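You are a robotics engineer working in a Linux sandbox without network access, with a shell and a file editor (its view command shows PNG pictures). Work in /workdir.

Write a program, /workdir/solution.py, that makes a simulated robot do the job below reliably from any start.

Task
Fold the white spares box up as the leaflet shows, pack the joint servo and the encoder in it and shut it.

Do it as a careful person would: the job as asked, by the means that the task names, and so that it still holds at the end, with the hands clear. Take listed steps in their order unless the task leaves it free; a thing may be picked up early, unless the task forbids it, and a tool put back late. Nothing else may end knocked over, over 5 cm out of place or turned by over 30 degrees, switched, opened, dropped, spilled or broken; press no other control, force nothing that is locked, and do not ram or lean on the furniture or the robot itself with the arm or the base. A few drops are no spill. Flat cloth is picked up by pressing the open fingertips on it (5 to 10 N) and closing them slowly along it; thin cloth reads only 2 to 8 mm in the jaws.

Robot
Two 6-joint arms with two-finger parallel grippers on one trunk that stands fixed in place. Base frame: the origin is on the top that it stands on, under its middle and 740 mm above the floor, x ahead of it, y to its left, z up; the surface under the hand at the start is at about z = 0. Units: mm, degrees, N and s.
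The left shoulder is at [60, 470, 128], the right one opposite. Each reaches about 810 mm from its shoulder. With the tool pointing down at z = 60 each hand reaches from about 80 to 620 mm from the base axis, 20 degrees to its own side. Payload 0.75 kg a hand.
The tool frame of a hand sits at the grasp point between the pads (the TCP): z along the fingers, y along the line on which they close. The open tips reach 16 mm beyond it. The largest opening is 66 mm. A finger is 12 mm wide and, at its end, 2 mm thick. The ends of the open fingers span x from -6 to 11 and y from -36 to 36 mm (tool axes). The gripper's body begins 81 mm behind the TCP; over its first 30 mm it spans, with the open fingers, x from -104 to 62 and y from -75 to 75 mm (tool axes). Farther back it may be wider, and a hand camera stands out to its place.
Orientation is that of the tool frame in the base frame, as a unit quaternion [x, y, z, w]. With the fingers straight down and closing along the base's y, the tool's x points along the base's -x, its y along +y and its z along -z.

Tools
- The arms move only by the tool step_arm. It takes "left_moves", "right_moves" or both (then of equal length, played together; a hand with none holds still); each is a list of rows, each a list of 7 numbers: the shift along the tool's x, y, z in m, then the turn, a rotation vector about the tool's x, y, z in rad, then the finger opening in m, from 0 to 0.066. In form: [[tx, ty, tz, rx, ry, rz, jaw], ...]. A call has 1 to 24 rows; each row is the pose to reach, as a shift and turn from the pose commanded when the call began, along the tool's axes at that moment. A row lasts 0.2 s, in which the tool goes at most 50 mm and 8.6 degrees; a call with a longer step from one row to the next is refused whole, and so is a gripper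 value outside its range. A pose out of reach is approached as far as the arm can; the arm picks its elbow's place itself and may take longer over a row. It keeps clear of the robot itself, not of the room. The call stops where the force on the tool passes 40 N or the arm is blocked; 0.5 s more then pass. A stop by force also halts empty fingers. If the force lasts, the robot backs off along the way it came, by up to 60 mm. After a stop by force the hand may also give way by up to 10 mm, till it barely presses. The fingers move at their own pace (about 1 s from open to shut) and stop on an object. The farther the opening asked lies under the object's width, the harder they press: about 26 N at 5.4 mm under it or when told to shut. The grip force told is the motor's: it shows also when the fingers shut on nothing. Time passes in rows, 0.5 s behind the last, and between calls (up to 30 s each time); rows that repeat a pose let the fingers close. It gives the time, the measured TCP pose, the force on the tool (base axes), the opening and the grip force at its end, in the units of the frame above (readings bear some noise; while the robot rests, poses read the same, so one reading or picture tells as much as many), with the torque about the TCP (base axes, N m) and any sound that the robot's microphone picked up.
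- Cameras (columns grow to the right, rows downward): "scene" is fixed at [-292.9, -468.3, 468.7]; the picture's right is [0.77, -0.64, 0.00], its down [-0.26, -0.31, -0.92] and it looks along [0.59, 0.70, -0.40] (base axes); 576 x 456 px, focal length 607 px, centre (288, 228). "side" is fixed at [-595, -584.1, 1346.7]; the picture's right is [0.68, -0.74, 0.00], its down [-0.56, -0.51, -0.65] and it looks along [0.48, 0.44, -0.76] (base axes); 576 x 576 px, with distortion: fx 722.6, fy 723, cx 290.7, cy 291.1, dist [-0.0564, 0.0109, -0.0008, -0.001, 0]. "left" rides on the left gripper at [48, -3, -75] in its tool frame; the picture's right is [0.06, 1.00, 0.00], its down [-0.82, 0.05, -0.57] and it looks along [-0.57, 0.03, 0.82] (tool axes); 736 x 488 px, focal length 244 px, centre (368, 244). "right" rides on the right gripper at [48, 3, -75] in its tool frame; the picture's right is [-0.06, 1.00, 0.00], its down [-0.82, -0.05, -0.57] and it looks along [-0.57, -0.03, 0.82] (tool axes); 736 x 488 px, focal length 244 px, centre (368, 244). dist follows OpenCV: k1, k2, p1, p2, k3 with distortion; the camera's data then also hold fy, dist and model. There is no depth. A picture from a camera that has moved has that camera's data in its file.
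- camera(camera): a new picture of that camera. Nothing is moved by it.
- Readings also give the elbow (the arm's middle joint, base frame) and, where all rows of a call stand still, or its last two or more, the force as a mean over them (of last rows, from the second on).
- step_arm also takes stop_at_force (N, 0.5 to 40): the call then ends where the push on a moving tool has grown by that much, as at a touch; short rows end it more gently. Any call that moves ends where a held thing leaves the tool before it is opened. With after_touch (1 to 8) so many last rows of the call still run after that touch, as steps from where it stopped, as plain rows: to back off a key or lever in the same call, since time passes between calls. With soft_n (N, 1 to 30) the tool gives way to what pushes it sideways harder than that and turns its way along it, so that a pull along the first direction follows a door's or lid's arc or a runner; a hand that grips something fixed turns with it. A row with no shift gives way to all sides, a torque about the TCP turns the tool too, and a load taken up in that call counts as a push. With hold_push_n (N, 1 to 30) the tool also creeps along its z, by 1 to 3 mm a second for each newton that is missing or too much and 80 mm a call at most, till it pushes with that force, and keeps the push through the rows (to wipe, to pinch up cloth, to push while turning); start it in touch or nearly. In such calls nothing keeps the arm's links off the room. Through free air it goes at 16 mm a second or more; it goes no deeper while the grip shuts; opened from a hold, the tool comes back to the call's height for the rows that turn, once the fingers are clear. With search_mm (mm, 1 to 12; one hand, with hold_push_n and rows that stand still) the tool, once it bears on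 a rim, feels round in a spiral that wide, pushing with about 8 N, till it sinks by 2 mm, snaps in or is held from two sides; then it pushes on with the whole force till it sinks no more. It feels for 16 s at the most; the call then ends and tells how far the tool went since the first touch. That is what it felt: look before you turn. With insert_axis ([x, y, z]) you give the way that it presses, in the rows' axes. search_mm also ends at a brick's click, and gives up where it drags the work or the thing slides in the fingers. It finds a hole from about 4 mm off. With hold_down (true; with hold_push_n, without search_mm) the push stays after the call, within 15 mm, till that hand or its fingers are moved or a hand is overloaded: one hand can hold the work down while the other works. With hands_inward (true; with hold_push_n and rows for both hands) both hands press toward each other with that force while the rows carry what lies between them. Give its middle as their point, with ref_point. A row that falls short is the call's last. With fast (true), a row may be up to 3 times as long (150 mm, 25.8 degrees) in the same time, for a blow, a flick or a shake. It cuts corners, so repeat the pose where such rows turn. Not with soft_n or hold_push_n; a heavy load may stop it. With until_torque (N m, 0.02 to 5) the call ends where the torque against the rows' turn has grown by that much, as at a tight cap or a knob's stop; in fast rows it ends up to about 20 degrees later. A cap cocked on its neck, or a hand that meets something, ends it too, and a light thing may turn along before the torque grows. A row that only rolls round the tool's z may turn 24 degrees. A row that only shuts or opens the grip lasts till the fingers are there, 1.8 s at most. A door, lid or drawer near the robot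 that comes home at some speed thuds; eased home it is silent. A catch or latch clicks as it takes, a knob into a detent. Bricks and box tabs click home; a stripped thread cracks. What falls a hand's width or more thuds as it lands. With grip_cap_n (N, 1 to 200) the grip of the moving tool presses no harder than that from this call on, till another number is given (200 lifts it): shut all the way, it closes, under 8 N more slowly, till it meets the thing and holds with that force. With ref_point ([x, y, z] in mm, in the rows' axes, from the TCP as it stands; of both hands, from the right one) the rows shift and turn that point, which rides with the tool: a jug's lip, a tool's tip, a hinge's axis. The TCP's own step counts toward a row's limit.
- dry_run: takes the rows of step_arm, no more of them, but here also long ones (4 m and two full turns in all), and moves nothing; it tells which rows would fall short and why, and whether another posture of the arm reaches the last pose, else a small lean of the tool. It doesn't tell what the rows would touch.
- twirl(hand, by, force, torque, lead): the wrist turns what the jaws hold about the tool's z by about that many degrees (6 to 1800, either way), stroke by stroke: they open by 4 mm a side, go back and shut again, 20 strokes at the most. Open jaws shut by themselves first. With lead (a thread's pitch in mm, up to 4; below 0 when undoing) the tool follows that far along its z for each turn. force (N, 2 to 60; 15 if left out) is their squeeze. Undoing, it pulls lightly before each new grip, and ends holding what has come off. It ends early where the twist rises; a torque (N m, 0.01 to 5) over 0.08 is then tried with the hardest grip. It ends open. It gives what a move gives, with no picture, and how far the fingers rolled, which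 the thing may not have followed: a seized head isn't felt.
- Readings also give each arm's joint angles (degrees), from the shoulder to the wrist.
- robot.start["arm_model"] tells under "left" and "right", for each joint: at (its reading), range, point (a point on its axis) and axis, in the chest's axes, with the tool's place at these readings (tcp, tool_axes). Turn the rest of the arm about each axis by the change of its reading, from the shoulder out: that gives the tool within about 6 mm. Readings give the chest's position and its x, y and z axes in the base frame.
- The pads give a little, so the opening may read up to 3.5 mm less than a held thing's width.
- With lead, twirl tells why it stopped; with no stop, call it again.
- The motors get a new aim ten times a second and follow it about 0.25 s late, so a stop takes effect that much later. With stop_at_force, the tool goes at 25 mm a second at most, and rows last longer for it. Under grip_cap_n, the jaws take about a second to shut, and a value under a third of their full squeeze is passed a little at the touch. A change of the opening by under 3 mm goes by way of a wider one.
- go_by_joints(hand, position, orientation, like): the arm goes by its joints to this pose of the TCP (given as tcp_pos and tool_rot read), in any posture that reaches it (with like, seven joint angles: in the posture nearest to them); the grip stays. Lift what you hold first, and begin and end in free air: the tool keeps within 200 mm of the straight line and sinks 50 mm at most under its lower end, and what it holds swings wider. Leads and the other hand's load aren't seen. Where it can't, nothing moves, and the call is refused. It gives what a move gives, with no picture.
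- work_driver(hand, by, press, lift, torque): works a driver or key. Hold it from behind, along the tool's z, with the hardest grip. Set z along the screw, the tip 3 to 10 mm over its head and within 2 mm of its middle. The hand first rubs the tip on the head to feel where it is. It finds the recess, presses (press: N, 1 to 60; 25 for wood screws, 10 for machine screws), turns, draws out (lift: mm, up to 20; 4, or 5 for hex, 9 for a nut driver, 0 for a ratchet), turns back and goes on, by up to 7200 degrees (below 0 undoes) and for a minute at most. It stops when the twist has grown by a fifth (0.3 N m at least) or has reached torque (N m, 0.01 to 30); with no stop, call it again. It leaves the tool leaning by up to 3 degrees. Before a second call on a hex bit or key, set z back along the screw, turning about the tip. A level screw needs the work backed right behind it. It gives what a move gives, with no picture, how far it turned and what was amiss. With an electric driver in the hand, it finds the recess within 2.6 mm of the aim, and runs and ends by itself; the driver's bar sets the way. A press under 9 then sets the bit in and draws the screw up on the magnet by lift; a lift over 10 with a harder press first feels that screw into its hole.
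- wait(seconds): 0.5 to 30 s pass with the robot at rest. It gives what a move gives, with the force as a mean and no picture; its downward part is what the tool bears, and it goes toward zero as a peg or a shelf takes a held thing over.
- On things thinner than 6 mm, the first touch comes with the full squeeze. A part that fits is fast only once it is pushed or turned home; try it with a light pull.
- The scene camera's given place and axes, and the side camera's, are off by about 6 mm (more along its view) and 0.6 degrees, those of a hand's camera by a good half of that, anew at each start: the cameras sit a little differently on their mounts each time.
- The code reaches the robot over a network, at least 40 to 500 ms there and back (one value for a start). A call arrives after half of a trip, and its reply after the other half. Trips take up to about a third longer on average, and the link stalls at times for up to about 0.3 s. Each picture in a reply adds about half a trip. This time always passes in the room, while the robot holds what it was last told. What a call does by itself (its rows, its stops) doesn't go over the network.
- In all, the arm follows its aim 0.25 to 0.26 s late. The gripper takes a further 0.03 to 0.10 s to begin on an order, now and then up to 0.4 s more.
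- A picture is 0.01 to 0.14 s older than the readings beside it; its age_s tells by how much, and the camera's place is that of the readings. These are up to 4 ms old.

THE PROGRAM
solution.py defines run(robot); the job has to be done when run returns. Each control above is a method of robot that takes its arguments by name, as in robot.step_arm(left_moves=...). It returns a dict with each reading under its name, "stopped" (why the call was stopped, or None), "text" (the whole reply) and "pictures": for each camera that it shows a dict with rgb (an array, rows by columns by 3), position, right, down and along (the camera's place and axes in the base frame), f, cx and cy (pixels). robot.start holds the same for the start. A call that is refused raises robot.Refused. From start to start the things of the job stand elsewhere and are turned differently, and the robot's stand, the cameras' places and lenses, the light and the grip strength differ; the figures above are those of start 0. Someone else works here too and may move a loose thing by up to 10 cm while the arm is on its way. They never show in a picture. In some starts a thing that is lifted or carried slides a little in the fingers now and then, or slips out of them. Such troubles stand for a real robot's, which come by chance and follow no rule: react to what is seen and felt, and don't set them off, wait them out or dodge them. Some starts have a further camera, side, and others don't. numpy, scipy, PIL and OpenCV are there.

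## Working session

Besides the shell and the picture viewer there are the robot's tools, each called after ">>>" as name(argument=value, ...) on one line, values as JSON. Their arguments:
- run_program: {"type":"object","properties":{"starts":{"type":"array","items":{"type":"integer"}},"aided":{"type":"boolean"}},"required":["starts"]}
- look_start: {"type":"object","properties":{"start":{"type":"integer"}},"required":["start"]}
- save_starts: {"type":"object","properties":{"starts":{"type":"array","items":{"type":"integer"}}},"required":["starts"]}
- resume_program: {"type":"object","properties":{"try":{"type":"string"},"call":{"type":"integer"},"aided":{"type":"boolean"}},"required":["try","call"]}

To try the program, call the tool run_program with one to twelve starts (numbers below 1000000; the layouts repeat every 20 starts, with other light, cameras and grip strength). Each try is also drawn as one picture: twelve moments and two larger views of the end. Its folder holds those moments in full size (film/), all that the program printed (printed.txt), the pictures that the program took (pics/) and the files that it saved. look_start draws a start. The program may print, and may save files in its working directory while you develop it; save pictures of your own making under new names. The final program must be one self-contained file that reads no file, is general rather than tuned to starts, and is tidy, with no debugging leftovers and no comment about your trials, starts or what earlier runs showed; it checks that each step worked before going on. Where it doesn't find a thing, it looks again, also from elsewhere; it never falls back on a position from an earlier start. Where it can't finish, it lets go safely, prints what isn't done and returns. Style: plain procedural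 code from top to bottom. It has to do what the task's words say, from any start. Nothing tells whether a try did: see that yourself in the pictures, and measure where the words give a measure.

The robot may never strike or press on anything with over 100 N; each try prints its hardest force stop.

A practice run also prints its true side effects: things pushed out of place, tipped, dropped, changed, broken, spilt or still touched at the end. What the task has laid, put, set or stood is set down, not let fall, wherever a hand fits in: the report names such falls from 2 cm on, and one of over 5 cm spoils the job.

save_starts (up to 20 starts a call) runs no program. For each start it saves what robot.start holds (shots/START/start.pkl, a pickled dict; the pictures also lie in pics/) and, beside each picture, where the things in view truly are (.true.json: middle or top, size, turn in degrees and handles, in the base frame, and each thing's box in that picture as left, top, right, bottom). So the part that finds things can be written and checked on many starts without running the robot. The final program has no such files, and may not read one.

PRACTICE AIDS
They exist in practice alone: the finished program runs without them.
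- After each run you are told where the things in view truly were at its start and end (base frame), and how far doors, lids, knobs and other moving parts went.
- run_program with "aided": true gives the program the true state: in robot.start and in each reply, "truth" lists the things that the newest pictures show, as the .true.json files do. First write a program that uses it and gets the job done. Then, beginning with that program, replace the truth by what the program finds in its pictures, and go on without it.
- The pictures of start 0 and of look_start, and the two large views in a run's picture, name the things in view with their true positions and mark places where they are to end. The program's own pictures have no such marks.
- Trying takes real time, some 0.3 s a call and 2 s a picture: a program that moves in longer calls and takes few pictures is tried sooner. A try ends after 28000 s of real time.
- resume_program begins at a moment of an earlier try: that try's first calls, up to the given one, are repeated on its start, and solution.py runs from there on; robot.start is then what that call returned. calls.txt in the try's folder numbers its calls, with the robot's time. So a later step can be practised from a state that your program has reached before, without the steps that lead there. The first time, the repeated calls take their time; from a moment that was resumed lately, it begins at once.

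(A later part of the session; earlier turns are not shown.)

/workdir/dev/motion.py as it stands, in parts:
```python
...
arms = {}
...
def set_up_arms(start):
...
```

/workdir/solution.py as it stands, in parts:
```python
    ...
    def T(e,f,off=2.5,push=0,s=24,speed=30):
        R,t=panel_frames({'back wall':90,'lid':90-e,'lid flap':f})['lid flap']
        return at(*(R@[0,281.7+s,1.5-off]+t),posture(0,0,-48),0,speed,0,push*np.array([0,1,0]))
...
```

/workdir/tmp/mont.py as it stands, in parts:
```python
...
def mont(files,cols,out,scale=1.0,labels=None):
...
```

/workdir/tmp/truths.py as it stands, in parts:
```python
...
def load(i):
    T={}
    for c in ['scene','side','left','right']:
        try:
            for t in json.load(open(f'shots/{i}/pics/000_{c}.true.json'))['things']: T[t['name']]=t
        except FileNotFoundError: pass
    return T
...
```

```bash
cd /workdir; cat dev/task.py; cat dev/harness.py
```

```text
from vision import *

SIDE = {"left": 1, "right": -1}
WORK_PLACE, WORK_YAW = np.array([205.0, 45.0, 0.0]), 0.0


def parked(hand):
    return np.array([260.0, 310.0 * SIDE[hand], 210.0]), posture(), 66, 200, np.zeros(3)


def look_pose(hand, target, R, distance=170):
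    tip = target - distance * R[:, 2]
    tip[0] = np.clip(tip[0], 170, 310)
    return tip, R, 66, 200, np.zeros(3)


def survey(robot, hand, shots):
    views = []
    for along, yaw, lean_x, lean_y in shots:
        s = SIDE[hand]
        target = box["p"] + box["R"] @ [0, along, 0]
        glide(robot, **{hand: [look_pose(hand, target, posture(s * yaw, lean_x, s * lean_y))]})
        view = photograph(robot, hand)
        if match_blank(view, box["p"], box["yaw"]):
            views.append(view)
    return views


def calibrate_on_blank(robot):
    score, place, yaw = find_blank([make_view(name, p) for name, p in robot.start["pictures"].items()])
    set_box(place, yaw)
    views = []
    glide(robot, left=[parked("left")], right=[parked("right")])
    for hand, places in (("left", (120, 60, 0, -40, 40)), ("right", (-60, -90, -40, -100, -20))):
        shots = zip(places, (-75, -35, 0, 40, 80), (0, 20, -20, 10, -10), (25, 5, 15, 30, 10))
        views += survey(robot, hand, shots)
        glide(robot, **{hand: [parked(hand)]})
    state["groups"] = [views]
    print("calibrated", len(views), calibrate(state["groups"]), box["p"], box["yaw"])


def in_box(p):
    return (p - box["p"]) @ box["R"]


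def drag(robot, place, yaw):
    spots = {"left": (0, 170), "right": (0, -110)}
    R = {hand: posture(0, 0, 25 * SIDE[hand]) for hand in HANDS}

    def both(z, speed, shift=None):
        return {hand: [at(*(np.array(spots[hand]) + (shift[hand] if shift else 0)), z, R[hand], 0, speed)] for hand in HANDS}

    glide(robot, **both(60, 200))
    glide(robot, **both(12, 80))
    glide(robot, **both(CARD - 6, 30))
    robot.say('pressed', *HANDS)
    set_box([*place[:2], box["p"][2]], yaw)
    glide(robot, **both(CARD - 6, 60))
    robot.say('dragged', *HANDS)
    lag = {hand: spots[hand] - in_box(tip_pose(hand)[0])[:2] for hand in HANDS}
    glide(robot, **both(CARD - 6, 30, lag))
    robot.say('dragged', *HANDS)
    spots = {hand: in_box(tip_pose(hand)[0])[:2] for hand in HANDS}
    glide(robot, **both(CARD - 6, 30))
    glide(robot, **both(60, 80))


def other(hand):
    return HANDS[1 - HANDS.index(hand)]


def holding(hand, x, y, z=CARD, jaw=50, speed=30, push=(0, 0, 0), lean=30):
    return at(x, y, z, posture(-90 * SIDE[hand], 0, lean * SIDE[hand]), jaw, speed, 0, push)


def hold(hand, x, y, jaw=50):
    """The way of a hand that comes to hold the card down with both fingertips."""
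    return [holding(hand, x, y, 75, jaw, 200), holding(hand, x, y, 16, jaw, 120), holding(hand, x, y, CARD + 3, jaw),
            holding(hand, x, y, CARD + 3, jaw, push=(0, 0, -18))]


def unhold(hand, x, y, jaw=50):
    return [holding(hand, x, y, CARD + 3, jaw), holding(hand, x, y, 16, jaw, 60), holding(hand, x, y, 75, jaw, 150)]


def crease_pose(hand, crease, outward, jaw, lean):
    """Poses, measured from a crease, of the pad that works the panel beyond it."""
    u = np.array([*outward, 0.0])
    flip = SIDE[hand] * u[0] + u[1]
    upright = np.c_[np.cross(flip * u, -Z), flip * u, -Z]

    def pose(out, z, push=(0, 0), speed=50, away=0):
        R = turn(X, -away * SIDE[hand]) @ turn(np.cross(u, Z), lean) @ upright
        return at(*(crease + out * u[:2]), z, R, jaw, speed, flip * jaw / 2, push[0] * u + push[1] * Z)
    return pose


def spoke(degrees):
    return np.array([np.cos(np.radians(degrees)), np.sin(np.radians(degrees))])


def raise_edge(robot, hand, crease, outward, width, rest):
    """Presses a pad against a panel's edge and lifts it. Gives the panel's angle, or 0 if the edge slipped off."""
    jaw, lean, pull = (66, -5, 12) if rest < 5 else (30, -10, 8)
    pose = crease_pose(hand, crease, outward, jaw, lean)
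    reach, gap = width * spoke(rest)
    depth = min(gap, 9)
    down = (0, -8 * (gap < 12))
    glide(robot, **{hand: [pose(width + 7, gap + 14, speed=120), pose(width + 7, gap - depth, speed=30), pose(width + 7, gap - depth, down)]})
    glide(robot, **{hand: [pose(reach, gap - depth, (-pull, down[1] / 2), 15)]})
    angles = np.linspace(rest, max(rest + 32, 45 * (rest >= 5)), 4)[1:]
    glide(robot, **{hand: [pose(*(width * spoke(a) - [0, depth]), -pull * spoke(a) + 5 * spoke(a + 90), 20) for a in angles]})
    robot.say('raised', hand)
    tip, R = tip_pose(hand)
    tip = in_box(tip) - [*crease, 0]
    out = tip[:2] @ outward + arms[hand]["width"] / 2 * spoke(lean)[0]
    up = tip[2] + arms[hand]["width"] / 2 * spoke(lean)[1] + depth
    print('    radius', np.hypot(out, up).round(1), 'angle', np.degrees(np.arctan2(up, out)).round(1))
    return np.degrees(np.arctan2(up, out)) if np.hypot(out, up) > width - 9 else 0


def fold_up(robot, hand, crease, outward, width, angle, wait, away=25):
    pose = crease_pose(hand, crease, outward, 30, -10)
    rest = 0
    for _ in range(5):
        reached = raise_edge(robot, hand, crease, outward, width, rest)
        if reached and rest >= 5:
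            break
        rest = max(rest, 0.57 * reached - 7)
        glide(robot, **{hand: [crease_pose(hand, crease, outward, arms[hand]["jaw"], -7)(*place) for place in ((width - 6, 26), (width + 7, 24))]})
        robot.say('left', hand)

    def behind(a, force=5):
        place = 0.74 * width * spoke(a) + CARD / 2 * (spoke(a - 90) + [0, 1])
        return pose(*place, force * spoke(a + 90), away=away * min(1, (a - 45) / 60))

    glide(robot, **{hand: [pose(0.42 * width, 0.7 * width, (-5, 0), away=away / 3)] + [behind(a) for a in np.linspace(90, angle, 4)]})
    robot.say('folded', hand, other(hand))
    robot.wait(seconds=wait)
    glide(robot, **{hand: [behind(a, 0) for a in np.linspace(angle, 70, 4)[1:]] + [pose(0.5 * width, 80, speed=120, away=away)]})
    robot.say('rest', hand)


def ear_pose(hand, sx):
    """Poses of a hand that grips an ear from above, for given angles of the side and of the ear."""
    sy = SIDE[hand]

    def pose(side, ear, jaw, rise=0, speed=60):
        tilt = turn(Y, sx * (90 - side))
        swing = tilt @ turn(Z, sx * sy * ear)
        place = [76.5 * sx, 78.2 * sy - 1.5, CARD / 2] + swing @ [0, 40 * sy, 27 + rise]
        return at(*place, swing @ posture(-90 * sy), jaw, speed)
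    return pose


def fold_ear(robot, hand, sx, side, rest, wait):
    pose = ear_pose(hand, sx)
    glide(robot, **{hand: [pose(side, rest, 40, 60, 200), pose(side, rest, 40, 0, 100)]})
    glide(robot, grip_cap_n=200, **{hand: [pose(side, rest, 0)] * 4})
    roll = within_reach(hand, [pose(91, a, 0) for a in [*np.linspace(rest, 141, 14)[1:], 146, 151, 155]])
    glide(robot, **{hand: roll})
    robot.say('max', hand)
    if wait:
        robot.wait(seconds=wait)
    glide(robot, **{hand: [pose(91, a, 0) for a in (134, 113, 92)] + [pose(91, 92, 24)] * 2 + [pose(91, 92, 24, 60, 100)]})
    robot.say('rest', hand)


def on_panel(name, angles, x, y, slant, flip, jaw, speed=60, back=0):
    """A waypoint for fingers astride a panel, at a point of the flat blank, coming from the lid's end with a slant."""
    R, t = panel_frames(angles)[name]
    along = -np.array([*spoke(90 - slant), 0])
    tool = np.c_[np.cross(flip * Z, along), flip * Z, along]
    return at(*(R @ ([x, y, CARD / 2] - back * along) + t), R @ tool, jaw, speed)
import pickle,time,numpy as np,os,copy
np.set_printoptions(precision=1,suppress=True,linewidth=200)
SHORT={'right side':'RS','left side':'LS','right front ear':'RFE','left front ear':'LFE','right back ear':'RBE','left back ear':'LBE','front wall':'FW','wall top':'WT','inner wall':'IW','back wall':'BW','lid':'LID','lid flap':'FL','right lid wing':'RW','left lid wing':'LW'}
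class Rec:
    def __init__(s,robot,M,n0=0):
        s.robot=robot;s.shown={};s.start=robot.start;s.Refused=robot.Refused;s.n=n0;s.M=M;s.t0=time.time();s.truth=robot.start.get('truth',[]);s.t=robot.start.get('t',0);s.log=[];s.marks={};s.known={t['name']:t for t in s.truth}
    def __getattr__(s,name):
        f=getattr(s.robot,name)
        def call(*a,**k):
            r=f(*a,**k);s.n+=1;s.t=r.get('t',s.t)
            if r.get('truth'): s.truth=r['truth'];s.known.update({t['name']:t for t in s.truth})
            for line in r.get('text','').split('\n'):
                if any(w in line for w in('click','thud','sound','heard','micro','crack')) and 'truth' not in line: print('   call',s.n,[k for k in r if isinstance(r[k],str) and k!='text'],line[:200])
            if name=='camera':
                os.makedirs('cams',exist_ok=True)
                pickle.dump(dict(name=k.get('camera'),pic=r['pictures'][k.get('camera')],truth=r.get('truth'),state=s.snapshot()),open(f'cams/{s.n:04d}.pkl','wb'))
            s.log.append((s.n,name,k,{a:b for a,b in r.items() if a not in('pictures','text')}))
            return r
        return call
    def snapshot(s): return {'arms':s.M.arms,'box':s.M.box,'state':{k:v for k,v in s.M.state.items() if k!='groups'}}
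    def mark(s):
        s.marks[s.n]=pickle.dumps(s.snapshot());pickle.dump(s.marks,open('marks.pkl','wb'))
    def check(s,name):
        s.mark();print(f'== checkpoint {name}: call {s.n}, t {s.t}, real {time.time()-s.t0:.0f}')
    def load(s,run,n):
        import glob
        f=glob.glob(f'/workdir/runs/{run}*/ck_{n}.pkl')
        d=pickle.load(open(f[0],'rb')) if f else pickle.loads(pickle.load(open(glob.glob(f'/workdir/runs/{run}*/marks.pkl')[0],'rb'))[n])
        for k,v in d.items(): getattr(s.M,k).clear();getattr(s.M,k).update(v)
        s.n=n
        for a in s.M.arms.values(): a.setdefault('push',np.zeros(3))
    def angles(s):
        o=[]
        for t in s.truth:
            n=t['name'].replace('white spares box ','')
            if n in SHORT and abs(t['now']-s.shown.get(n,0))>=1.5: o.append(f"{SHORT[n]}={t['now']:.0f}");s.shown[n]=t['now']
            if n=='white spares box': o.insert(0,f"box{[int(v) for v in t['centre']]},{t['yaw']:.0f},t{t['tilt']}")
        return ' '.join(o)
    def say(s,label,*hands):
        M=s.M;o=''
        for h in hands:
            p=(M.tip_pose(h)[0]-M.box['p'])@M.box['R'];a=(M.tip_pose(h,M.arms[h]['aim'])[0]-M.box['p'])@M.box['R']
            o+=f" {h[0]}{p} err{p-a} F{(M.arms[h]['force']@M.box['R']).round(0)} w{M.arms[h]['width']}"
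        print(f'[{s.n}] {label}{o} | {s.angles()}')
    def dump(s): pickle.dump(s.log,open('log.pkl','wb'))
    def true_pose(s):
        T={t['name'].replace('white spares box ',''):t for t in s.truth}
        b=T['white spares box'];ys=[]
        for n,off in(('right side',-90),('left side',90),('front wall',180),('back wall',0)):
            if n in T: ys.append((np.degrees(np.arctan2(T[n]['axis'][1],T[n]['axis'][0]))-off+180)%360-180)
        yaw=np.mean(ys+[b['yaw']]);R=s.M.turn(s.M.Z,yaw)
        ps=[np.array(b['centre'])+R@[0,1.5,0]]
        for n,c in(('right side',(76.5,-1.5)),('left side',(-76.5,-1.5)),('front wall',(0,-83.1)),('back wall',(0,80.1))):
            if n in T: ps.append(np.array(T[n]['pivot'])-R@[*c,0])
        return np.mean(ps,0)*[1,1,0],yaw
    def sync(s):
        M=s.M;p,yaw=s.true_pose()
        if 'gauge' not in M.state: M.state['gauge']=(M.box['p']-p,M.box['yaw']-yaw)
        g=M.state['gauge'];M.set_box(p+g[0],yaw+g[1])
    def ang(s,name): return s.known['white spares box '+name]['now']
    def dry(s,label,**paths):
        M=s.M;rows={};n=max(len(p) for p in paths.values())
        for h,path in paths.items():
            p0,R0=M.arms[h]['sent'];q=M.arms[h]['aim'];rows[h+'_moves']=[]
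            for k in range(n):
                tip,R,jaw=path[min(k,len(path)-1)][:3]
                q=M.inverse(h,tip-R@M.TIP,R,q);p=tip-R@M.TIP
                rows[h+'_moves'].append([*map(float,(p-p0)@R0/1000),*map(float,M.to_vector(R0.T@R)),jaw/1000])
        r=s.robot.dry_run(**rows);s.n+=1
        print(label,'->',r['text'][:150].replace('\n',' | '))
```

```bash
cd /workdir; for r in 038 043 047 048 052 054 055 056 057; do echo "=========== $r"; cat runs/${r}*/solution.py; done
```

```text
=========== 038
import sys; sys.path.insert(0,'/workdir/dev')
import task as M
from task import *
from harness import Rec
def run(robot):
    robot=Rec(robot,M); robot.load('007',44); robot.sync()
    width=48.9
    for s,yy,force,wait in ((1,0,12,3),(-1,55,12,12)):
        c,u=np.array([76.5*s,yy]),(s,0)
        pose=crease_pose('left',c,u,66,-5)
        H=lambda z,speed=30,push=(0,0,0):holding('right',-26*s,yy,z,0,speed,push,40)
        glide(robot,left=[pose(55,90,speed=200,away=25),pose(55,75,speed=200)],right=[holding('right',-26*s,-50,100,0,200,lean=40)])
        glide(robot,right=[H(90,200),H(16,120),H(4),H(4,push=(5*s,0,-19))],left=[pose(width+7,14,speed=120)])
        glide(robot,left=[pose(width+7,0,speed=30),pose(width+7,0,(0,-8))])
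        glide(robot,left=[pose(width,0,(-12,-4),15)]);robot.say('pull','left','right')
        for a in (15,30,45):
            glide(robot,left=[pose(*(width*spoke(a)),-11*spoke(a)+4*spoke(a+90),20)]);robot.say(str(a),'left')
        glide(robot,left=[pose(*width*spoke(35)),pose(57,30)]);robot.say('rest','left','right')
        pose=crease_pose('left',c,u,30,-10)
        glide(robot,left=[pose(width+7,14),pose(width+7,0,speed=30),pose(width+7,0,(0,-4))])
        glide(robot,left=[pose(width-3,0,(-7,-2),15)]);robot.say('in','left')
        glide(robot,left=[pose(*((width-4)*spoke(a)-[0,6]),-6*spoke(a)+4*spoke(a+90),20) for a in (20,35,50)]);robot.say('raised','left')
        def behind(a,force=5):
            place=0.8*width*spoke(a)+CARD/2*(spoke(a-90)+[0,1])
            return pose(*place,force*spoke(a+90),away=25*min(1,(a-45)/60))
        glide(robot,left=[pose(0.42*width,0.7*width,(-5,0),away=8)]+[behind(a) for a in (90,110,130)]);robot.say('130','left','right')
        glide(robot,left=[behind(150,force)]);robot.say('150','left','right')
        glide(robot,left=[behind(160,force+3)]);robot.say('160','left','right')
        robot.wait(seconds=wait);robot.say('waited')
        glide(robot,left=[behind(a,0) for a in (130,100,75)]+[pose(0.5*width,80,speed=120,away=25)]);robot.say('rest','left')
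        glide(robot,right=[H(4),H(16,60),H(90,150),holding('right',0,-70,100,0,200)],left=[at(60*s,80,100,posture(-90,0,25),30,200)]); robot.sync();robot.say('up')
    robot.check('sides')
    robot.dump()
=========== 043
import sys; sys.path.insert(0,'/workdir/dev')
import task as M
from task import *
from harness import Rec
def run(robot):
    robot=Rec(robot,M); robot.load('042',99); robot.sync()
    fold_ear(robot,'right',-1,92,-36,4)
    glide(robot,left=unhold('left',0,114,60))
    robot.sync()
    robot.check('ears')
    c,u=np.array([0,-135.6]),(0,-1);width=50.3
    H=lambda z,speed=30,push=(0,0,0),y=10:at(0,y,z,posture(0,0,30),0,speed,0,push)
    pose=crease_pose('right',c,u,66,-5)
    glide(robot,right=[pose(57,90,speed=200)],left=[H(100,150)])
    glide(robot,left=[H(16,100),H(4),H(4,push=(0,-5,-19))],right=[pose(width + 7, 14, speed=120)])
    glide(robot,right=[pose(width + 7, 0, speed=30), pose(width + 7, 0, (0,-8))])
    glide(robot,right=[pose(width,0,(-12,-4),15)])
    glide(robot,right=[pose(*(width * spoke(a)), -11 * spoke(a) + 4 * spoke(a + 90), 20) for a in (15,30,45,55)]);robot.say('55','right')
    glide(robot,right=[pose(*width*spoke(40)),pose(57,30)]);robot.say('rest','right','left')
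    pose=crease_pose('right',np.array([0,-83.1]),u,30,-10)
    glide(robot,right=[pose(110,2),pose(100,2,(-5,0),20)]);robot.say('in','right')
    glide(robot,right=[pose(out,z,(-3,1)) for out,z in ((90,20),(75,40),(55,58),(35,70),(15,76),(-5,78))]);robot.say('up','right')
    glide(robot,right=[pose(15,76),pose(70,66),pose(90,130)]);robot.say('rest','right','left')
    robot.check('curled')
    def P(y,z,lean,jaw,speed=30,push=(0,0,0)):
        return at(0,y,z,posture(0,0,-lean),jaw,speed,jaw/2,push)
    glide(robot,right=[P(-170,120,25,50,120),P(-165,70,50,50,100),P(-100,68,50,40),P(-80,70,50,40)]);robot.say('start','right')
    for y,z,lean,jaw,f in ((-73,67,45,40,(7,-5)),(-68,60,38,38,(6,-7)),(-66,53,30,35,(3,-8)),(-66,47,25,32,(1,-9)),(-67,41,20,30,(-1,-9))):
        glide(robot,right=[P(y,z,lean,jaw,20,(0,*f))]);robot.say(str((y,z)),'right')
    glide(robot,left=[H(4),H(20,60),H(80,100,y=70)]);robot.say('free','right')
    for y,z,lean,jaw,f in ((-64,32,8,23,5),(-64,22,0,22,3),(-68,18,0,18,3),(-72,18,0,13,3)):
        glide(robot,right=[P(y,z,lean,jaw,30,(0,0,-f))]*2);robot.say(str((y,z)),'right')
    glide(robot,grip_cap_n=200,right=[P(-79.6,18,0,0,30,(0,0,-3))]*4);robot.say('shut','right')
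    glide(robot,right=[P(-79.6,18,0,0,30,(0,0,-18))]*2);robot.say('down','right')
    robot.dump()
=========== 047
import sys; sys.path.insert(0,'/workdir/dev')
import task as M
from task import *
from harness import Rec
def P(y,z,lean,jaw,speed=30,push=(0,0,0)):
    return at(35,y,z,posture(0,0,-lean),jaw,speed,jaw/2,push)
def run(robot):
    robot=Rec(robot,M); robot.load('043',106); robot.sync()
    c,u=np.array([-8,-135.6]),(0,-1);width=50.3
    H=lambda z,speed=30,push=(0,0,0),y=10:at(-15,y,z,posture(0,0,30),0,speed,0,push)
    pose=crease_pose('right',c,u,66,-5)
    glide(robot,right=[pose(57,90,speed=200)],left=[H(100,150)])
    glide(robot,left=[H(16,100),H(4),H(4,push=(0,-5,-19))],right=[pose(width + 7, 14, speed=120)])
    glide(robot,right=[pose(width + 7, 0, speed=30), pose(width + 7, 0, (0,-8))])
    glide(robot,right=[pose(width,0,(-12,-4),15)])
    glide(robot,right=[pose(*(width * spoke(a)), -11 * spoke(a) + 4 * spoke(a + 90), 20) for a in (15,30,45,52)]);robot.say('52','right')
    glide(robot,right=[pose(*width*spoke(40)),pose(57,30)]);robot.say('rest','right','left')
    pose=crease_pose('right',np.array([-8,-83.1]),u,30,-10)
    glide(robot,right=[pose(110,2),pose(100,2,(-5,0),20)]);robot.say('in','right')
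    glide(robot,right=[pose(out,z,(-3,1)) for out,z in ((92,20),(78,42),(58,60),(38,72),(18,78),(0,80))]);robot.say('up','right')
    glide(robot,right=[pose(18,78),pose(70,66),pose(90,110,speed=100)]);robot.say('rest','right','left')
    robot.check('curled')
    glide(robot,right=[P(-175,90,30,16,120),P(-165,50,50,16,100)])
    for y,z in ((-122,50),(-100,60),(-85,64)):
        glide(robot,right=[P(y,z,50,16,40)]);robot.say(str((y,z)),'right')
    for y,z,lean,jaw,f in ((-75,64,50,16,(8,-6)),(-69,59,40,21,(7,-8)),(-66,52,30,23,(3,-9)),(-67,43,20,21,(-1,-7)),(-61,27,8,26,(-2,-5)),(-57,14,0,29,(-2,-5)),(-59,8,0,27,(-2,-3))):
        glide(robot,right=[P(y,z,lean,jaw,20,(0,*f))]);robot.say(str((y,z)),'right')
    glide(robot,right=[P(-66,8,0,20,30)]);robot.say('20','right')
    glide(robot,grip_cap_n=200,right=[P(-79.6,8,0,0,30)]*4);robot.say('shut','right')
    glide(robot,right=[P(-79.6,8,0,0,30,(0,0,-10))]*2);robot.say('down','right')
    glide(robot,right=[P(-67,8,0,25)]*3);robot.say('open','right')
    robot.dump()
=========== 048
import sys; sys.path.insert(0,'/workdir/dev')
import task as M
from task import *
from harness import Rec
def P(y,z,lean,jaw,speed=30,push=(0,0,0)):
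    return at(35,y,z,posture(0,0,-lean),jaw,speed,jaw/2,push)
def run(robot):
    robot=Rec(robot,M); robot.load('047',128); robot.sync()
    H=lambda z,speed=30,push=(0,0,0),y=10:at(-15,y,z,posture(0,0,30),0,speed,0,push)
    r=glide(robot,grip_cap_n=200,right=[P(-79.6,8,0,0,30,(0,0,4))]*4);robot.say('shut','right')
    print([k for k in r]);print(r['text'][:300])
    glide(robot,right=[P(-67,8,0,25)]*3);robot.say('open','right')
    glide(robot,right=[P(-67,62,0,25,100),P(-78,62,0,0),P(-78,62,0,0),P(-78,53,0,0)]);robot.say('above','right')
    for f in (10,18,25):
        r=glide(robot,right=[P(-78,53,0,0,30,(0,0,-f))]);robot.say(str(f),'right')
        print([k for k in r if isinstance(r[k],str)],r['text'][:120])
    glide(robot,right=[P(-78,53,0,0),P(-78,100,0,0,100),P(-120,120,0,66,100)],left=[H(4),H(20,60),H(120,100,y=70)]);robot.say('free','right')
    photograph(robot,'scene');photograph(robot,'right');photograph(robot,'left')
    robot.dump()
=========== 052
import sys; sys.path.insert(0,'/workdir/dev')
import task as M
from task import *
from harness import Rec
def run(robot):
    robot=Rec(robot,M); robot.load('048',135); robot.sync()
    hinge=np.array([0,80.1,1.5])
    def T(a,y,z,push=0,lift=0,speed=50):
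        Q=turn(X,-a)
        return at(*(hinge+Q@([0,y,z]-hinge)),posture(0,0,-30),0,speed,0,Q@[0,push,lift])
    L=lambda z,speed=30,push=(0,0,0),y=116:holding('left',0,y,z,60,speed,push,35)
    glide(robot,left=[L(90,150),L(16,100),L(6),L(6,push=(0,-3,-18))],right=[T(0,-110,80,speed=150),T(0,-95,30,speed=100)])
    glide(robot,right=[T(0,-87,30,speed=25),T(0,-87,30,7)]);robot.say('push','left','right')
    for a in (8,20,32,44):
        glide(robot,right=[T(a-6,-87,30,7,1),T(a,-87,30,7,1)]);robot.say(str(a),'right')
    robot.wait(seconds=2)
    glide(robot,right=[T(a,-87,30,4) for a in (36,28,20)]+[T(20,-105,30)]);robot.say('rest','right','left')
    glide(robot,left=[L(6),L(16),L(60,60,y=125),L(130,100,y=135)]);robot.say('free','left');robot.sync()
    photograph(robot,'scene')
    c,u,width=np.array([0,80.1]),(0,1),241.4
    H=lambda z,speed=30,push=(0,0,0),y=-22:holding('right',0,y,z,60,speed,push,22)
    rest=robot.ang('back wall')
    pose=crease_pose('left',c+[20,0],u,40,-8)
    glide(robot,left=[pose(200,170,speed=200),pose(width+5,150,speed=200)],right=[H(110,150,y=-100),H(90,150)])
    glide(robot,right=[H(16,100),H(6),H(6,push=(0,0,-18))],left=[pose(width*spoke(rest)[0]+15,width*spoke(rest)[1]-30,speed=120)]);robot.say('hold','right','left')
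    for a,r,lean in ((rest,228,-8),(32,222,-8),(45,215,-5),(60,200,0),(75,180,0),(88,175,-8),(96,175,-8)):
        pose=crease_pose('left',c+[20,0],u,40,lean)
        glide(robot,left=[pose(*(r*spoke(a)-[0,max(0,45-a)]),speed=60)]);robot.say(str(a),'left')
    robot.wait(seconds=4)
    glide(robot,left=[pose(*(r*spoke(a)),speed=80) for a,r in ((80,185),(62,215),(50,235),(52,275))]);robot.say('rest','left','right')
    photograph(robot,'scene')
    robot.dump()
=========== 054
import sys; sys.path.insert(0,'/workdir/dev')
import task as M
from task import *
from harness import Rec
def run(robot):
    robot=Rec(robot,M); robot.load('052',145); robot.sync()
    H=lambda z,speed=30,push=(0,0,0),y=-22:holding('right',0,y,z,60,speed,push,22)
    R=turn(X,-35)@turn(Y,25)@DOWN
    def ramp(a,out=0,speed=70):
        return at(*([10,80.1,0]+np.r_[0,241.4*spoke(a)]+22*R[:,2]+[0,out,0]),R,40,speed,20)
    glide(robot,left=[ramp(40,40,200),ramp(24,45,200)],right=[H(130,150,y=-100),H(90,150)])
    glide(robot,right=[H(16,100),H(6),H(6,push=(0,0,-18))],left=[ramp(15,32),ramp(6,26),ramp(6,0,40)]);robot.say('hold','right','left')
    for a in (20,35,50,65,80,100):
        glide(robot,left=[ramp(a-5),ramp(a)]);robot.say(str(a),'left')
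    robot.wait(seconds=4)
    glide(robot,left=[ramp(a,0,120) for a in (85,70,55,42)]+[ramp(50,60)]);robot.say('rest','left','right')
    robot.sync()
    for sx,name in ((1,'right lid wing'),(-1,'left lid wing')):
        def W(bw,w,jaw,back=0,speed=80):
            return on_panel(name,{'back wall':bw,name:w},100*sx,248,23*sx,-sx,jaw,speed,back)
        def C(bw,back):
            return W(bw,0,66,back)[:1]+W(68,0,66,0,120)[1:]
        rest=robot.ang("back wall");assert rest>30
        glide(robot,left=[C(rest+5,110),C(rest,50),C(rest,0),C(68,0)]);robot.say('astride','left')
        glide(robot,grip_cap_n=200,left=[W(68,0,0)]*5);robot.say('grip','left')
        for bw,w in ((68,25),(66,60),(64,100),(64,135),(66,150),(66,162)):
            glide(robot,left=[W(bw,w-12,0),W(bw,w,0)]);robot.say(str(w),'left')
        robot.wait(seconds=4)
        glide(robot,left=[W(bw,w,0) for bw,w in ((64,140),(60,118),(56,95))]+[W(56,95,30)]*2+[W(56,95,30,90)]);robot.say('rest','left','right')
    photograph(robot,'scene')
    robot.dump()
=========== 055
import sys; sys.path.insert(0,'/workdir/dev')
import task as M
from task import *
from harness import Rec
def run(robot):
    robot=Rec(robot,M); robot.load('054',176); robot.sync()
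    H=lambda z,speed=30,push=(0,0,0),y=-22:holding('right',0,y,z,60,speed,push,22)
    def F(bw,f,jaw,back=0,speed=80):
        return on_panel('lid flap',{'back wall':bw,'lid':3,'lid flap':f},0,297,15,-1,jaw,speed,back)
    def C(bw,back):
        return F(bw,0,66,back)[:1]+F(60,0,66,0,120)[1:]
    glide(robot,left=[C(58,75),C(38,50),C(38,0),C(60,0)]);robot.say('astride','left')
    glide(robot,grip_cap_n=200,left=[F(60,0,0)]*5);robot.say('grip','left')
    for bw,f in ((52,25),(42,55),(36,85)):
        glide(robot,left=[F(bw+4,f-12,0),F(bw,f,0)]);robot.say(str(f),'left')
    glide(robot,left=[F(38,65,0),F(40,45,0)]+[F(40,45,30)]*2+[F(40,45,30,70)]);robot.say('rest','left')
    def S(y,z,speed=60,push=(0,0,0)): return at(0,y,z,posture(0,0,-20),0,speed,0,push)
    glide(robot,right=[H(6),H(16,60),H(90,150),S(-100,90,150),S(-100,40,100),S(-87,35,40)]);robot.say('stop','right');robot.sync()
    robot.check('flap')
    def B(bw,lid,d,lean,side=20,off=3.5,speed=70,push=(0,0,0),jaw=62):
        R,t=panel_frames({'back wall':bw,'lid':lid})['lid']
        return at(*(R@[0,128.8+d,1.5-off]+t),turn(X,-lean)@turn(Y,side)@DOWN,jaw,speed,-jaw/2,push)
    glide(robot,left=[B(50,0,235,35,speed=150),B(33,0,200,40,off=25,speed=150),B(40,0,135,45,off=28)]);robot.say('behind','left')
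    for bw,lid,d,lean,side in ((60,0,130,45,20),(80,0,105,45,10),(90,8,75,42,0),(90,25,62,38,0),(90,42,55,34,0),(90,55,55,30,0),(90,69,55,28,0)):
        glide(robot,left=[B(bw,lid,d,lean,side)]);robot.say(str((bw,lid)),'left','right')
    robot.check('lowered')
    photograph(robot,'scene');photograph(robot,'right')
    glide(robot,right=[S(-115,40),S(-115,56)])
    for y in (-95,-85,-76,-70):
        glide(robot,right=[S(y,56,30,(0,3,0))]);robot.say(str(y),'right','left')
    for lid,f in ((74,3),(80,6)):
        glide(robot,left=[B(90,lid,55,28,0,speed=20,push=(0,-3,-f))]);robot.say(str(lid),'left')
    glide(robot,right=[S(-85,60),S(-110,90)]);robot.say('off','right')
    for lid,f in ((86,8),(90,12),(90,18)):
        glide(robot,left=[B(90,lid,55,22,0,speed=20,push=(0,-3,-f))]);robot.say(str(lid),'left')
    glide(robot,left=[B(90,90,55,22,0,speed=20),B(90,90,50,22,0,off=20,speed=20),B(90,90,30,22,0,off=110)]);robot.say('free','left')
    robot.wait(seconds=5);robot.say('later')
    photograph(robot,'scene')
    robot.dump()
=========== 056
import sys; sys.path.insert(0,'/workdir/dev')
import task as M
from task import *
from harness import Rec
def run(robot):
    robot=Rec(robot,M); robot.load('055',185); robot.sync()
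    def S(y,z,lean,speed=60,push=(0,0,0)): return at(0,y,z,posture(0,0,-lean),0,speed,0,push)
    def B(bw,lid,d,lean,side=20,off=3.5,speed=70,push=(0,0,0),jaw=62):
        R,t=panel_frames({'back wall':bw,'lid':lid})['lid']
        return at(*(R@[0,128.8+d,1.5-off]+t),turn(X,-lean)@turn(Y,side)@DOWN,jaw,speed,-jaw/2,push)
    glide(robot,left=[B(50,0,235,35,speed=150),B(33,0,200,40,off=25,speed=150),B(40,0,135,45,off=28)],right=[S(-92,35,20),S(-87,32,48)]);robot.say('behind','left')
    glide(robot,left=[B(*a) for a in ((60,0,130,45,20),(80,0,105,45,10),(90,8,75,42,0),(90,25,62,38,0))])
    for bw,lid,d,lean,side in ((90,42,55,34,0),(90,55,55,30,0),(90,70,55,28,0)):
        glide(robot,left=[B(bw,lid,d,lean,side,2)]);robot.say(str((bw,lid)),'left','right')
    robot.check('lowered')
    photograph(robot,'scene')
    glide(robot,right=[S(-120,40,48),S(-120,56,20)])
    for y in (-95,-85,-76,-70):
        glide(robot,right=[S(y,56,20,30,(0,3,0))]);robot.say(str(y),'right','left')
    for lid,f in ((74,3),(80,6)):
        glide(robot,left=[B(90,lid,55,28,0,speed=20,push=(0,-3,-f))]);robot.say(str(lid),'left')
    glide(robot,right=[S(-85,60,20),S(-110,90,20)]);robot.say('off','right')
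    for lid,f in ((86,8),(90,12),(90,18)):
        glide(robot,left=[B(90,lid,55,22,0,speed=20,push=(0,-3,-f))]);robot.say(str(lid),'left')
    photograph(robot,'scene')
    glide(robot,left=[B(90,90,55,22,0,speed=20),B(90,90,50,22,0,off=10,speed=20)]);robot.say('eased','left')
    glide(robot,left=[B(90,90,30,22,0,off=110)]);robot.say('free','left')
    robot.wait(seconds=5);robot.say('later')
    photograph(robot,'scene')
    robot.dump()
=========== 057
import sys; sys.path.insert(0,'/workdir/dev')
import task as M
from task import *
from harness import Rec
def run(robot):
    robot=Rec(robot,M); robot.load('056',188); robot.sync()
    def S(y,z,lean,speed=60,push=(0,0,0)): return at(0,y,z,posture(0,0,-lean),0,speed,0,push)
    def A(e,push=(0,0,0),speed=40,y=80.6,z=42): return at(0,y,z,posture(0,0,e+8),58,speed,29,push)
    def T(e,f,off=2.5,push=0,s=24,speed=30):
        R,t=panel_frames({'back wall':90,'lid':90-e,'lid flap':f})['lid flap']
        return at(*(R@[0,281.7+s,1.5-off]+t),posture(0,0,-48),0,speed,0,push*np.array([0,1,0]))
    glide(robot,left=[A(35,y=86,z=48),A(22)]);robot.say('lowered','left','right');robot.sync()
    glide(robot,right=[S(-125,40,48),S(-125,120,48,100),T(22,40,12)]);robot.say('over','right')
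    for f,p in ((52,1),(65,2),(80,3),(95,4),(104,5)):
        glide(robot,right=[T(22,f,push=p)],left=[A(22,(0,-p,0))]);robot.say(str(f),'right','left')
    robot.check('flap in')
    for e,f in ((17,104),(12,101),(9,97)):
        glide(robot,right=[T(e,f,push=5,s=min(24,24+(e-12)*2.7))],left=[A(e,(0,-5,-2))]);robot.say(str(e),'right','left')
    photograph(robot,'scene')
    glide(robot,right=[S(-90,70,48)],left=[A(9,(0,-2,-2))]);robot.say('off','right','left')
    glide(robot,right=[S(-80,95,35),S(-55,85,25),S(-55,62,25,30)]);robot.say('on top','right')
    for f in (0,5,10):
        glide(robot,right=[S(-55,52,25,20,(0,0,-f))],left=[A(3,(0,-3,0))]);robot.say(str(f),'right')
    glide(robot,left=[A(3,y=90,z=50),A(10,y=100,z=130,speed=100)]);robot.say('left off','right')
    glide(robot,right=[S(-55,52,25,20),S(-55,60,25,20)]);robot.say('eased','right')
    glide(robot,right=[S(-80,140,25,100)]);robot.say('free','right')
    robot.wait(seconds=5);robot.say('later')
    photograph(robot,'scene')
    robot.dump()
```

```bash
cd /workdir; cat dev/clear.py; cat tmp/c6.py; cat tmp/lay.py; cat tmp/truths.py; cat tmp/off.py; cat tmp/mont.py; ls runs | tail -20; ls shots/3 shots/3/pics
```

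```text
"""offline clearance model (design aid)"""
from task import *
from scipy.spatial import cKDTree
def boxpts(lo,hi,d=6):
    ax=[np.linspace(a,b,max(2,int((b-a)/d)+1)) for a,b in zip(lo,hi)]
    G=np.stack(np.meshgrid(*ax,indexing='ij'),-1).reshape(-1,3)
    return G[(np.isclose(G,lo)|np.isclose(G,hi)).any(1)]
def grip_parts(jaw):
    f=[]
    for z in np.arange(16,-82,-4.):
        d=16-z
        q=boxpts((-3-.19*d,jaw/2,z),(9+.13*d,jaw/2+2+.364*d,z+.01),4);f+=[q,q*[1,-1,1]]
    cyl=np.array([(30*np.cos(a),30*np.sin(a),z) for a in np.arange(0,6.28,.25) for z in np.arange(-215,-110,6)])
    return dict(finger=np.vstack(f),rail=boxpts((-22,-75,-110),(22,75,-81)),cam=boxpts((22,-20,-97),(64,20,-72)),d405=boxpts((-118,-23,-145),(-22,23,-92)),body=cyl)
def hand_pts(hand,wp,q=None):
    tip,R,jaw=wp[:3];P={k:tip-R@TIP+v@R.T for k,v in grip_parts(jaw).items()}
    if q is not None:
        pts=forward(hand,q)[3];w=tip-R@TIP-200*R[:,2];a=pts[2];d=(a-w)/np.linalg.norm(a-w);e1=np.cross(d,Z);e1/=np.linalg.norm(e1);e2=np.cross(d,e1)
        P['arm']=np.array([w+d*s+30*(np.cos(t)*e1+np.sin(t)*e2) for s in np.arange(-20,250,8) for t in np.arange(0,6.28,.3)])
    return P
def panel_pts(angles,d=4):
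    o={}
    for n,(R,t) in panel_frames(angles).items():
        ol=np.array(PANELS[n][3],float);g=np.stack(np.meshgrid(np.arange(ol[:,0].min()+.01,ol[:,0].max(),d),np.arange(ol[:,1].min()+.01,ol[:,1].max(),d)),-1).reshape(-1,2)
        g=np.vstack([g[inside(ol,g)]]+[a+(b-a)*np.linspace(0,1,20)[:,None] for a,b in zip(ol,np.roll(ol,-1,0))])
        o[n]=box['p']+(np.c_[g,np.full(len(g),1.5)]@R.T+t)@box['R'].T
    return o
def pole():
    a=[(48*np.cos(t),48*np.sin(t),z) for t in np.arange(0,6.28,.15) for z in np.arange(0,45,6)]
    a+=[(38*np.cos(t),38*np.sin(t),z) for t in np.arange(0,6.28,.15) for z in np.arange(45,120,6)]
    a+=[(-140*s+25*np.cos(t),25*np.sin(t),80+530*s) for t in np.arange(0,6.28,.2) for s in np.arange(0,1,.015)]
    return {'pole':np.array(a)}
def gap(A,B):
    best=(1e9,'')
    for kb,b in B.items():
        T=cKDTree(b)
        for ka,a in A.items():
            best=min(best,(T.query(a)[0].min(),f'{ka}-{kb}'))
    return f'{best[1]} {best[0]:.0f}'
def report(label,angles=None,**wps):
    P={};o=label+': '
    for h,wp in wps.items():
        q=inverse(h,wp[0]-wp[1]@TIP,wp[1],arms[h]["aim"]);q[5]=(q[5]+180)%360-180;q=solve(h,wp[0],wp[1],q)
        P[h]=hand_pts(h,wp,q);body={k:v for k,v in P[h].items() if k!='finger'};allp=np.vstack(list(P[h].values()))
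        o+=f"{h[0]}[q {'NO' if q is None else q.round().astype(int)} {gap(P[h],pole())} zmin {min(v[:,2].min() for v in body.values()):.0f} leaf {(allp[:,0]-.51*allp[:,2]).max():.0f}"
        if angles is not None: o+=' '+gap(body,panel_pts(angles))+' '+gap({'finger':P[h]['finger']},{k:v for k,v in panel_pts(angles).items() if k!='floor'})
        o+='] '
    if len(P)==2: o+=gap(P['left'],P['right'])
    print(o)
from off import *
load('048',135)
from clear import *
set_box([208,40,0],0)
A0={'right side':90,'left side':90,'right back ear':81,'left back ear':81,'right front ear':90,'left front ear':90,'front wall':90,'wall top':90,'inner wall':90}
H=holding('right',0,-50,3,60,lean=28)
import io,contextlib,re
def rep(*a,**k):
    s=io.StringIO()
    with contextlib.redirect_stdout(s): report(*a,**k)
    print(re.sub(r'r\[q.*\] ','| ',s.getvalue().strip()))
for a,r,lean,jaw in ((60,205,20,0),(75,185,20,0),(90,170,15,0),(90,190,25,0)):
    pose=crease_pose('left',np.array([0,80.1]),(0,1),jaw,lean)
    rep(f'lift {a}',{**A0,'back wall':a},left=pose(*(r*spoke(a))),right=H)
    pose=crease_pose('left',np.array([0,80.1]),(0,1),jaw,-lean)
    rep(f'lift {a} -',{**A0,'back wall':a},left=pose(*(r*spoke(a))),right=H)
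for sx,name in ((1,'right lid wing'),(-1,'left lid wing')):
  for flip in (-sx,):
    for bw,w,back,jaw in ((52,0,50,66),(52,0,0,66),(65,0,0,0),(65,45,0,0),(60,90,0,0),(60,130,0,0),(65,160,0,0),(60,95,50,24)):
        A={**A0,'back wall':bw,name:w}
        wp=on_panel(name,A,100*sx,248,23*sx,flip,jaw,back=back)
        rep(f'{name[0]} {flip} {bw} {w} x{(wp[1][:,0]*10).round()}',A,left=wp,right=H)
for bw,lid,f,back,jaw in ((52,0,0,50,66),(52,0,0,0,66),(35,0,0,0,0),(35,0,45,0,0),(35,0,90,0,0),(25,0,90,0,0),(35,0,50,50,30)):
    A={**A0,'back wall':bw,'lid':lid,'lid flap':f,'left lid wing':93,'right lid wing':93}
    rep(f'flap {bw} {f}',A,left=on_panel('lid flap',A,0,297,0,-1,jaw,back=back),right=H)
import sys;sys.path[:0]=['/workdir/tmp','/workdir/dev']
from truths import load
from vision import *
from mont import mont
ims=[];crops=[]
for i in range(20):
    T=load(i);im=np.full((400,330,3),255,np.uint8)
    def px(p): p=np.array(p,float)[...,:2];return np.stack([(p[...,0]+100)*.42,(540-p[...,1])*.42],-1).round().astype(np.int32)
    def rect(t,col):
        a=np.array([[1,1],[1,-1],[-1,-1],[-1,1]])*np.array(t['size'][:2])/2@turn(Z,t['yaw'])[:2,:2].T+t['centre'][:2];cv2.polylines(im,[px(a)],True,col,1)
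    for p,yaw,col in((np.array([207,35]),0,(200,200,200)),(np.array(T['white spares box']['centre'][:2]),T['white spares box']['yaw'],(0,0,0))):
        for P in PANELS.values(): cv2.polylines(im,[px(np.array(P[3])@turn(Z,yaw)[:2,:2].T+p)],True,col,1)
    for n,t in T.items():
        if n in('joint servo','encoder'): rect(t,(0,0,255) if n[0]=='j' else (255,0,0))
        elif 'corners' in t: cv2.polylines(im,[px(t['corners'])],True,(0,150,255),1)
        elif 'spares' not in n and 'size' in t and 'yaw' in t and 'plug' not in n: rect(t,(0,160,0))
    for c,r in(((0,0),48),((60,470),75),((60,-470),75)): cv2.circle(im,tuple(map(int,px(c))),int(r*.42),(90,90,90),1)
    ims.append(im)
    for n in('joint servo','encoder'):
        for c in('right',):
            for t in json.load(open(f'shots/{i}/pics/000_{c}.true.json'))['things'] if (json:=__import__('json')) else 0:
                if t['name']==n and 'box' in t:
                    a=cv2.imread(f'shots/{i}/pics/000_{c}.png');b=t['box'];cx,cy=(b[0]+b[2])//2,(b[1]+b[3])//2
                    crops.append(cv2.getRectSubPix(a,(90,90),(cx,cy)))
mont(ims,5,'tmp/m.png');mont(crops[:24],8,'tmp/m1.png',2)
print(sorted({n for i in range(20) for n in load(i) if 'spares' not in n}))
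import json,pickle,numpy as np
def load(i):
    T={}
    for c in ['scene','side','left','right']:
        try:
            for t in json.load(open(f'shots/{i}/pics/000_{c}.true.json'))['things']: T[t['name']]=t
        except FileNotFoundError: pass
    return T
if __name__=='__main__':
  names=set()
  for i in range(20):
    T=load(i);names|=set(T)
    d=pickle.load(open(f'shots/{i}/start.pkl','rb'))
    s=''
    for n in ['white spares box','joint servo','encoder','leaflet']:
        if n in T: s+=f"{n[-7:]} {T[n]['centre']} {T[n].get('yaw')} | "
    print(i,s,T['white spares box']['size'],d['left_tcp_pos'],d['right_tcp_pos'],list(d['pictures']))
  print(sorted(names))
  # hinge geometry in the box frame
  G={}
  for i in range(20):
    T=load(i);b=T['white spares box inside'];a=np.radians(b['yaw']);R=np.array([[np.cos(a),np.sin(a),0],[-np.sin(a),np.cos(a),0],[0,0,1]])
    o=np.array(b['top'])*[1,1,0]
    for n,t in T.items():
        if 'pivot' in t:
            G.setdefault(n,[]).append(np.r_[R@(np.array(t['centre'])-o),R@(np.array(t['pivot'])-o),R@np.array(t['axis']),R@(np.array(t['handles'][0])-o) if 'handles' in t else [0,0,0],t['shut_open']])
  np.set_printoptions(precision=1,suppress=True,linewidth=200)
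  for n,v in sorted(G.items()): print(n[17:].ljust(18),len(v),np.mean(v,0),np.std(v,0).max())
import sys,pickle,glob;sys.path.insert(0,'/workdir/dev')
import task as M
from task import *
np.set_printoptions(precision=1,suppress=True,linewidth=200)
def load(run,n):
    f=glob.glob(f'/workdir/runs/{run}*/ck_{n}.pkl')
    d=pickle.load(open(f[0],'rb')) if f else pickle.loads(pickle.load(open(glob.glob(f'/workdir/runs/{run}*/marks.pkl')[0],'rb'))[n])
    for k,v in d.items(): getattr(M,k).clear();getattr(M,k).update(v)
import sys,cv2,numpy as np
def mont(files,cols,out,scale=1.0,labels=None):
    ims=[cv2.imread(f) if isinstance(f,str) else f for f in files]
    ims=[cv2.resize(i,None,fx=scale,fy=scale,interpolation=cv2.INTER_AREA if scale<1 else cv2.INTER_CUBIC) for i in ims]
    h=max(i.shape[0] for i in ims);w=max(i.shape[1] for i in ims)
    rows=(len(ims)+cols-1)//cols
    M=np.zeros((rows*h,cols*w,3),np.uint8)
    for k,i in enumerate(ims):
        r,c=divmod(k,cols)
        M[r*h:r*h+i.shape[0],c*w:c*w+i.shape[1]]=i
        t=labels[k] if labels else (files[k].split('/')[-1] if isinstance(files[k],str) else str(k))
        cv2.putText(M,str(t),(c*w+3,r*h+14),0,0.5,(0,0,255),1)
    cv2.imwrite(out,M)
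if __name__=='__main__':
    mont(sys.argv[4:],int(sys.argv[2]),sys.argv[1],float(sys.argv[3]))
038_start11
039_start11
040_start11
041_start11
042_start11
043_start11
044_start11
045_start11
046_start11
047_start11
048_start11
049_start11
050_start11
051_start11
052_start11
053_start11
054_start11
055_start11
056_start11
057_start11
shots/3:
pics
start.pkl

shots/3/pics:
000_left.json
000_left.png
000_left.true.json
000_right.json
000_right.png
000_right.true.json
000_scene.json
000_scene.png
000_scene.true.json
000_side.json
000_side.png
000_side.true.json
```

```bash
cd /workdir; cat > tmp/bases.py <<'E'
import sys;sys.path[:0]=['/workdir/tmp','/workdir/dev']
import pickle
from truths import load
from vision import *
from mont import mont
np.set_printoptions(precision=0,suppress=True,linewidth=200)
ims=[]
for i in range(20):
    d=pickle.load(open(f'shots/{i}/start.pkl','rb'));set_up_arms(d);T=load(i)
    b=T['white spares box']
    print(i,np.array(d['chest position']),arms['left']['points'][1],arms['right']['points'][1],'cam',np.array(d['pictures']['scene']['position']),'box',b['centre'],b['yaw'],'leaf',T.get('leaflet',{}).get('centre'),T.get('leaflet',{}).get('yaw'))
    if i in (3,4,7,14,19,0,1,12): ims.append(np.ascontiguousarray(d['pictures']['scene']['rgb'][...,::-1]))
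mont(ims,3,'tmp/m.png',0.9,labels=[0,1,3,4,7,12,14,19])
E
python tmp/bases.py
```

```text
0 [  0.   0. 128.] [ 60. 470. 128.] [  60. -470.  128.] cam [-293. -468.  469.] box [194.0, 117.0, 2.0] 29.0 leaf [529.0, 259.0, 133.0] -94.0
1 [  0.   0. 128.] [ 60. 470. 128.] [  60. -470.  128.] cam [ 339. -706.  421.] box [168.0, 152.0, 2.0] 33.0 leaf [508.0, 107.0, 133.0] -92.0
2 [  0.   0. 128.] [ 60. 470. 128.] [  60. -470.  128.] cam [-523.  738.  518.] box [135.0, 224.0, 2.0] 9.0 leaf [499.0, 148.0, 133.0] -81.0
3 [  0.   0. 128.] [ 60. 470. 128.] [  60. -470.  128.] cam [-261. -595.  496.] box [189.0, 95.0, 2.0] -21.0 leaf [563.0, 121.0, 133.0] -87.0
4 [ -0.   0. 128.] [ 60. 470. 128.] [  60. -470.  128.] cam [-461. -420.  461.] box [156.0, 104.0, 2.0] -10.0 leaf [472.0, 151.0, 133.0] -93.0
5 [ -0.   0. 128.] [ 60. 470. 128.] [  60. -470.  128.] cam [ 354. -689.  374.] box [265.0, 118.0, 2.0] -17.0 leaf [594.0, 72.0, 133.0] -91.0
6 [  0.  -0. 128.] [ 60. 470. 128.] [  60. -470.  128.] cam [200. 987. 494.] box [269.0, 125.0, 2.0] 18.0 leaf None None
7 [  0.   0. 128.] [ 60. 470. 128.] [  60. -470.  128.] cam [-490. -754.  620.] box [90.0, 154.0, 2.0] -4.0 leaf [501.0, 251.0, 133.0] -88.0
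8 [  0.  -0. 128.] [ 60. 470. 128.] [  60. -470.  128.] cam [-257. -600.  513.] box [222.0, 110.0, 2.0] -7.0 leaf [580.0, 80.0, 133.0] -89.0
9 [  0.  -0. 128.] [ 60. 470. 128.] [  60. -470.  128.] cam [-464. -703.  462.] box [249.0, -55.0, 2.0] 5.0 leaf None None
10 [ -0.   0. 128.] [ 60. 470. 128.] [  60. -470.  128.] cam [-331. -461.  531.] box [199.0, 118.0, 2.0] 25.0 leaf [575.0, 34.0, 133.0] -85.0
11 [ -0.  -0. 128.] [ 60. 470. 128.] [  60. -470.  128.] cam [-235. -626.  463.] box [225.0, 24.0, 2.0] 18.0 leaf [607.0, 26.0, 133.0] -90.0
12 [ -0.   0. 128.] [ 60. 470. 128.] [  60. -470.  128.] cam [ 445. -611.  457.] box [190.0, 153.0, 2.0] 14.0 leaf [538.0, 217.0, 133.0] -86.0
13 [  0.  -0. 128.] [ 60. 470. 128.] [  60. -470.  128.] cam [-190. -548.  483.] box [282.0, 136.0, 2.0] -9.0 leaf [589.0, 56.0, 133.0] -93.0
14 [ -0.   0. 128.] [ 60. 470. 128.] [  60. -470.  128.] cam [-479.  902.  602.] box [201.0, -20.0, 2.0] 35.0 leaf [624.0, 97.0, 133.0] -89.0
15 [  0.   0. 128.] [ 60. 470. 128.] [  60. -470.  128.] cam [ 195. -773.  310.] box [191.0, 21.0, 2.0] 14.0 leaf [511.0, 142.0, 133.0] -84.0
16 [ -0.  -0. 128.] [ 60. 470. 128.] [  60. -470.  128.] cam [-184. -565.  481.] box [206.0, 109.0, 2.0] -23.0 leaf [565.0, 251.0, 133.0] -88.0
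17 [  0.  -0. 128.] [ 60. 470. 128.] [  60. -470.  128.] cam [ -90. -580.  432.] box [317.0, 139.0, 2.0] 22.0 leaf [578.0, 149.0, 133.0] -87.0
18 [ -0.  -0. 128.] [ 60. 470. 128.] [  60. -470.  128.] cam [-312. -526.  338.] box [201.0, 115.0, 2.0] 30.0 leaf None None
19 [ -0.  -0. 128.] [ 60. 470. 128.] [  60. -470.  128.] cam [435. 908. 350.] box [176.0, 86.0, 2.0] -39.0 leaf [522.0, 184.0, 133.0] -91.0
```

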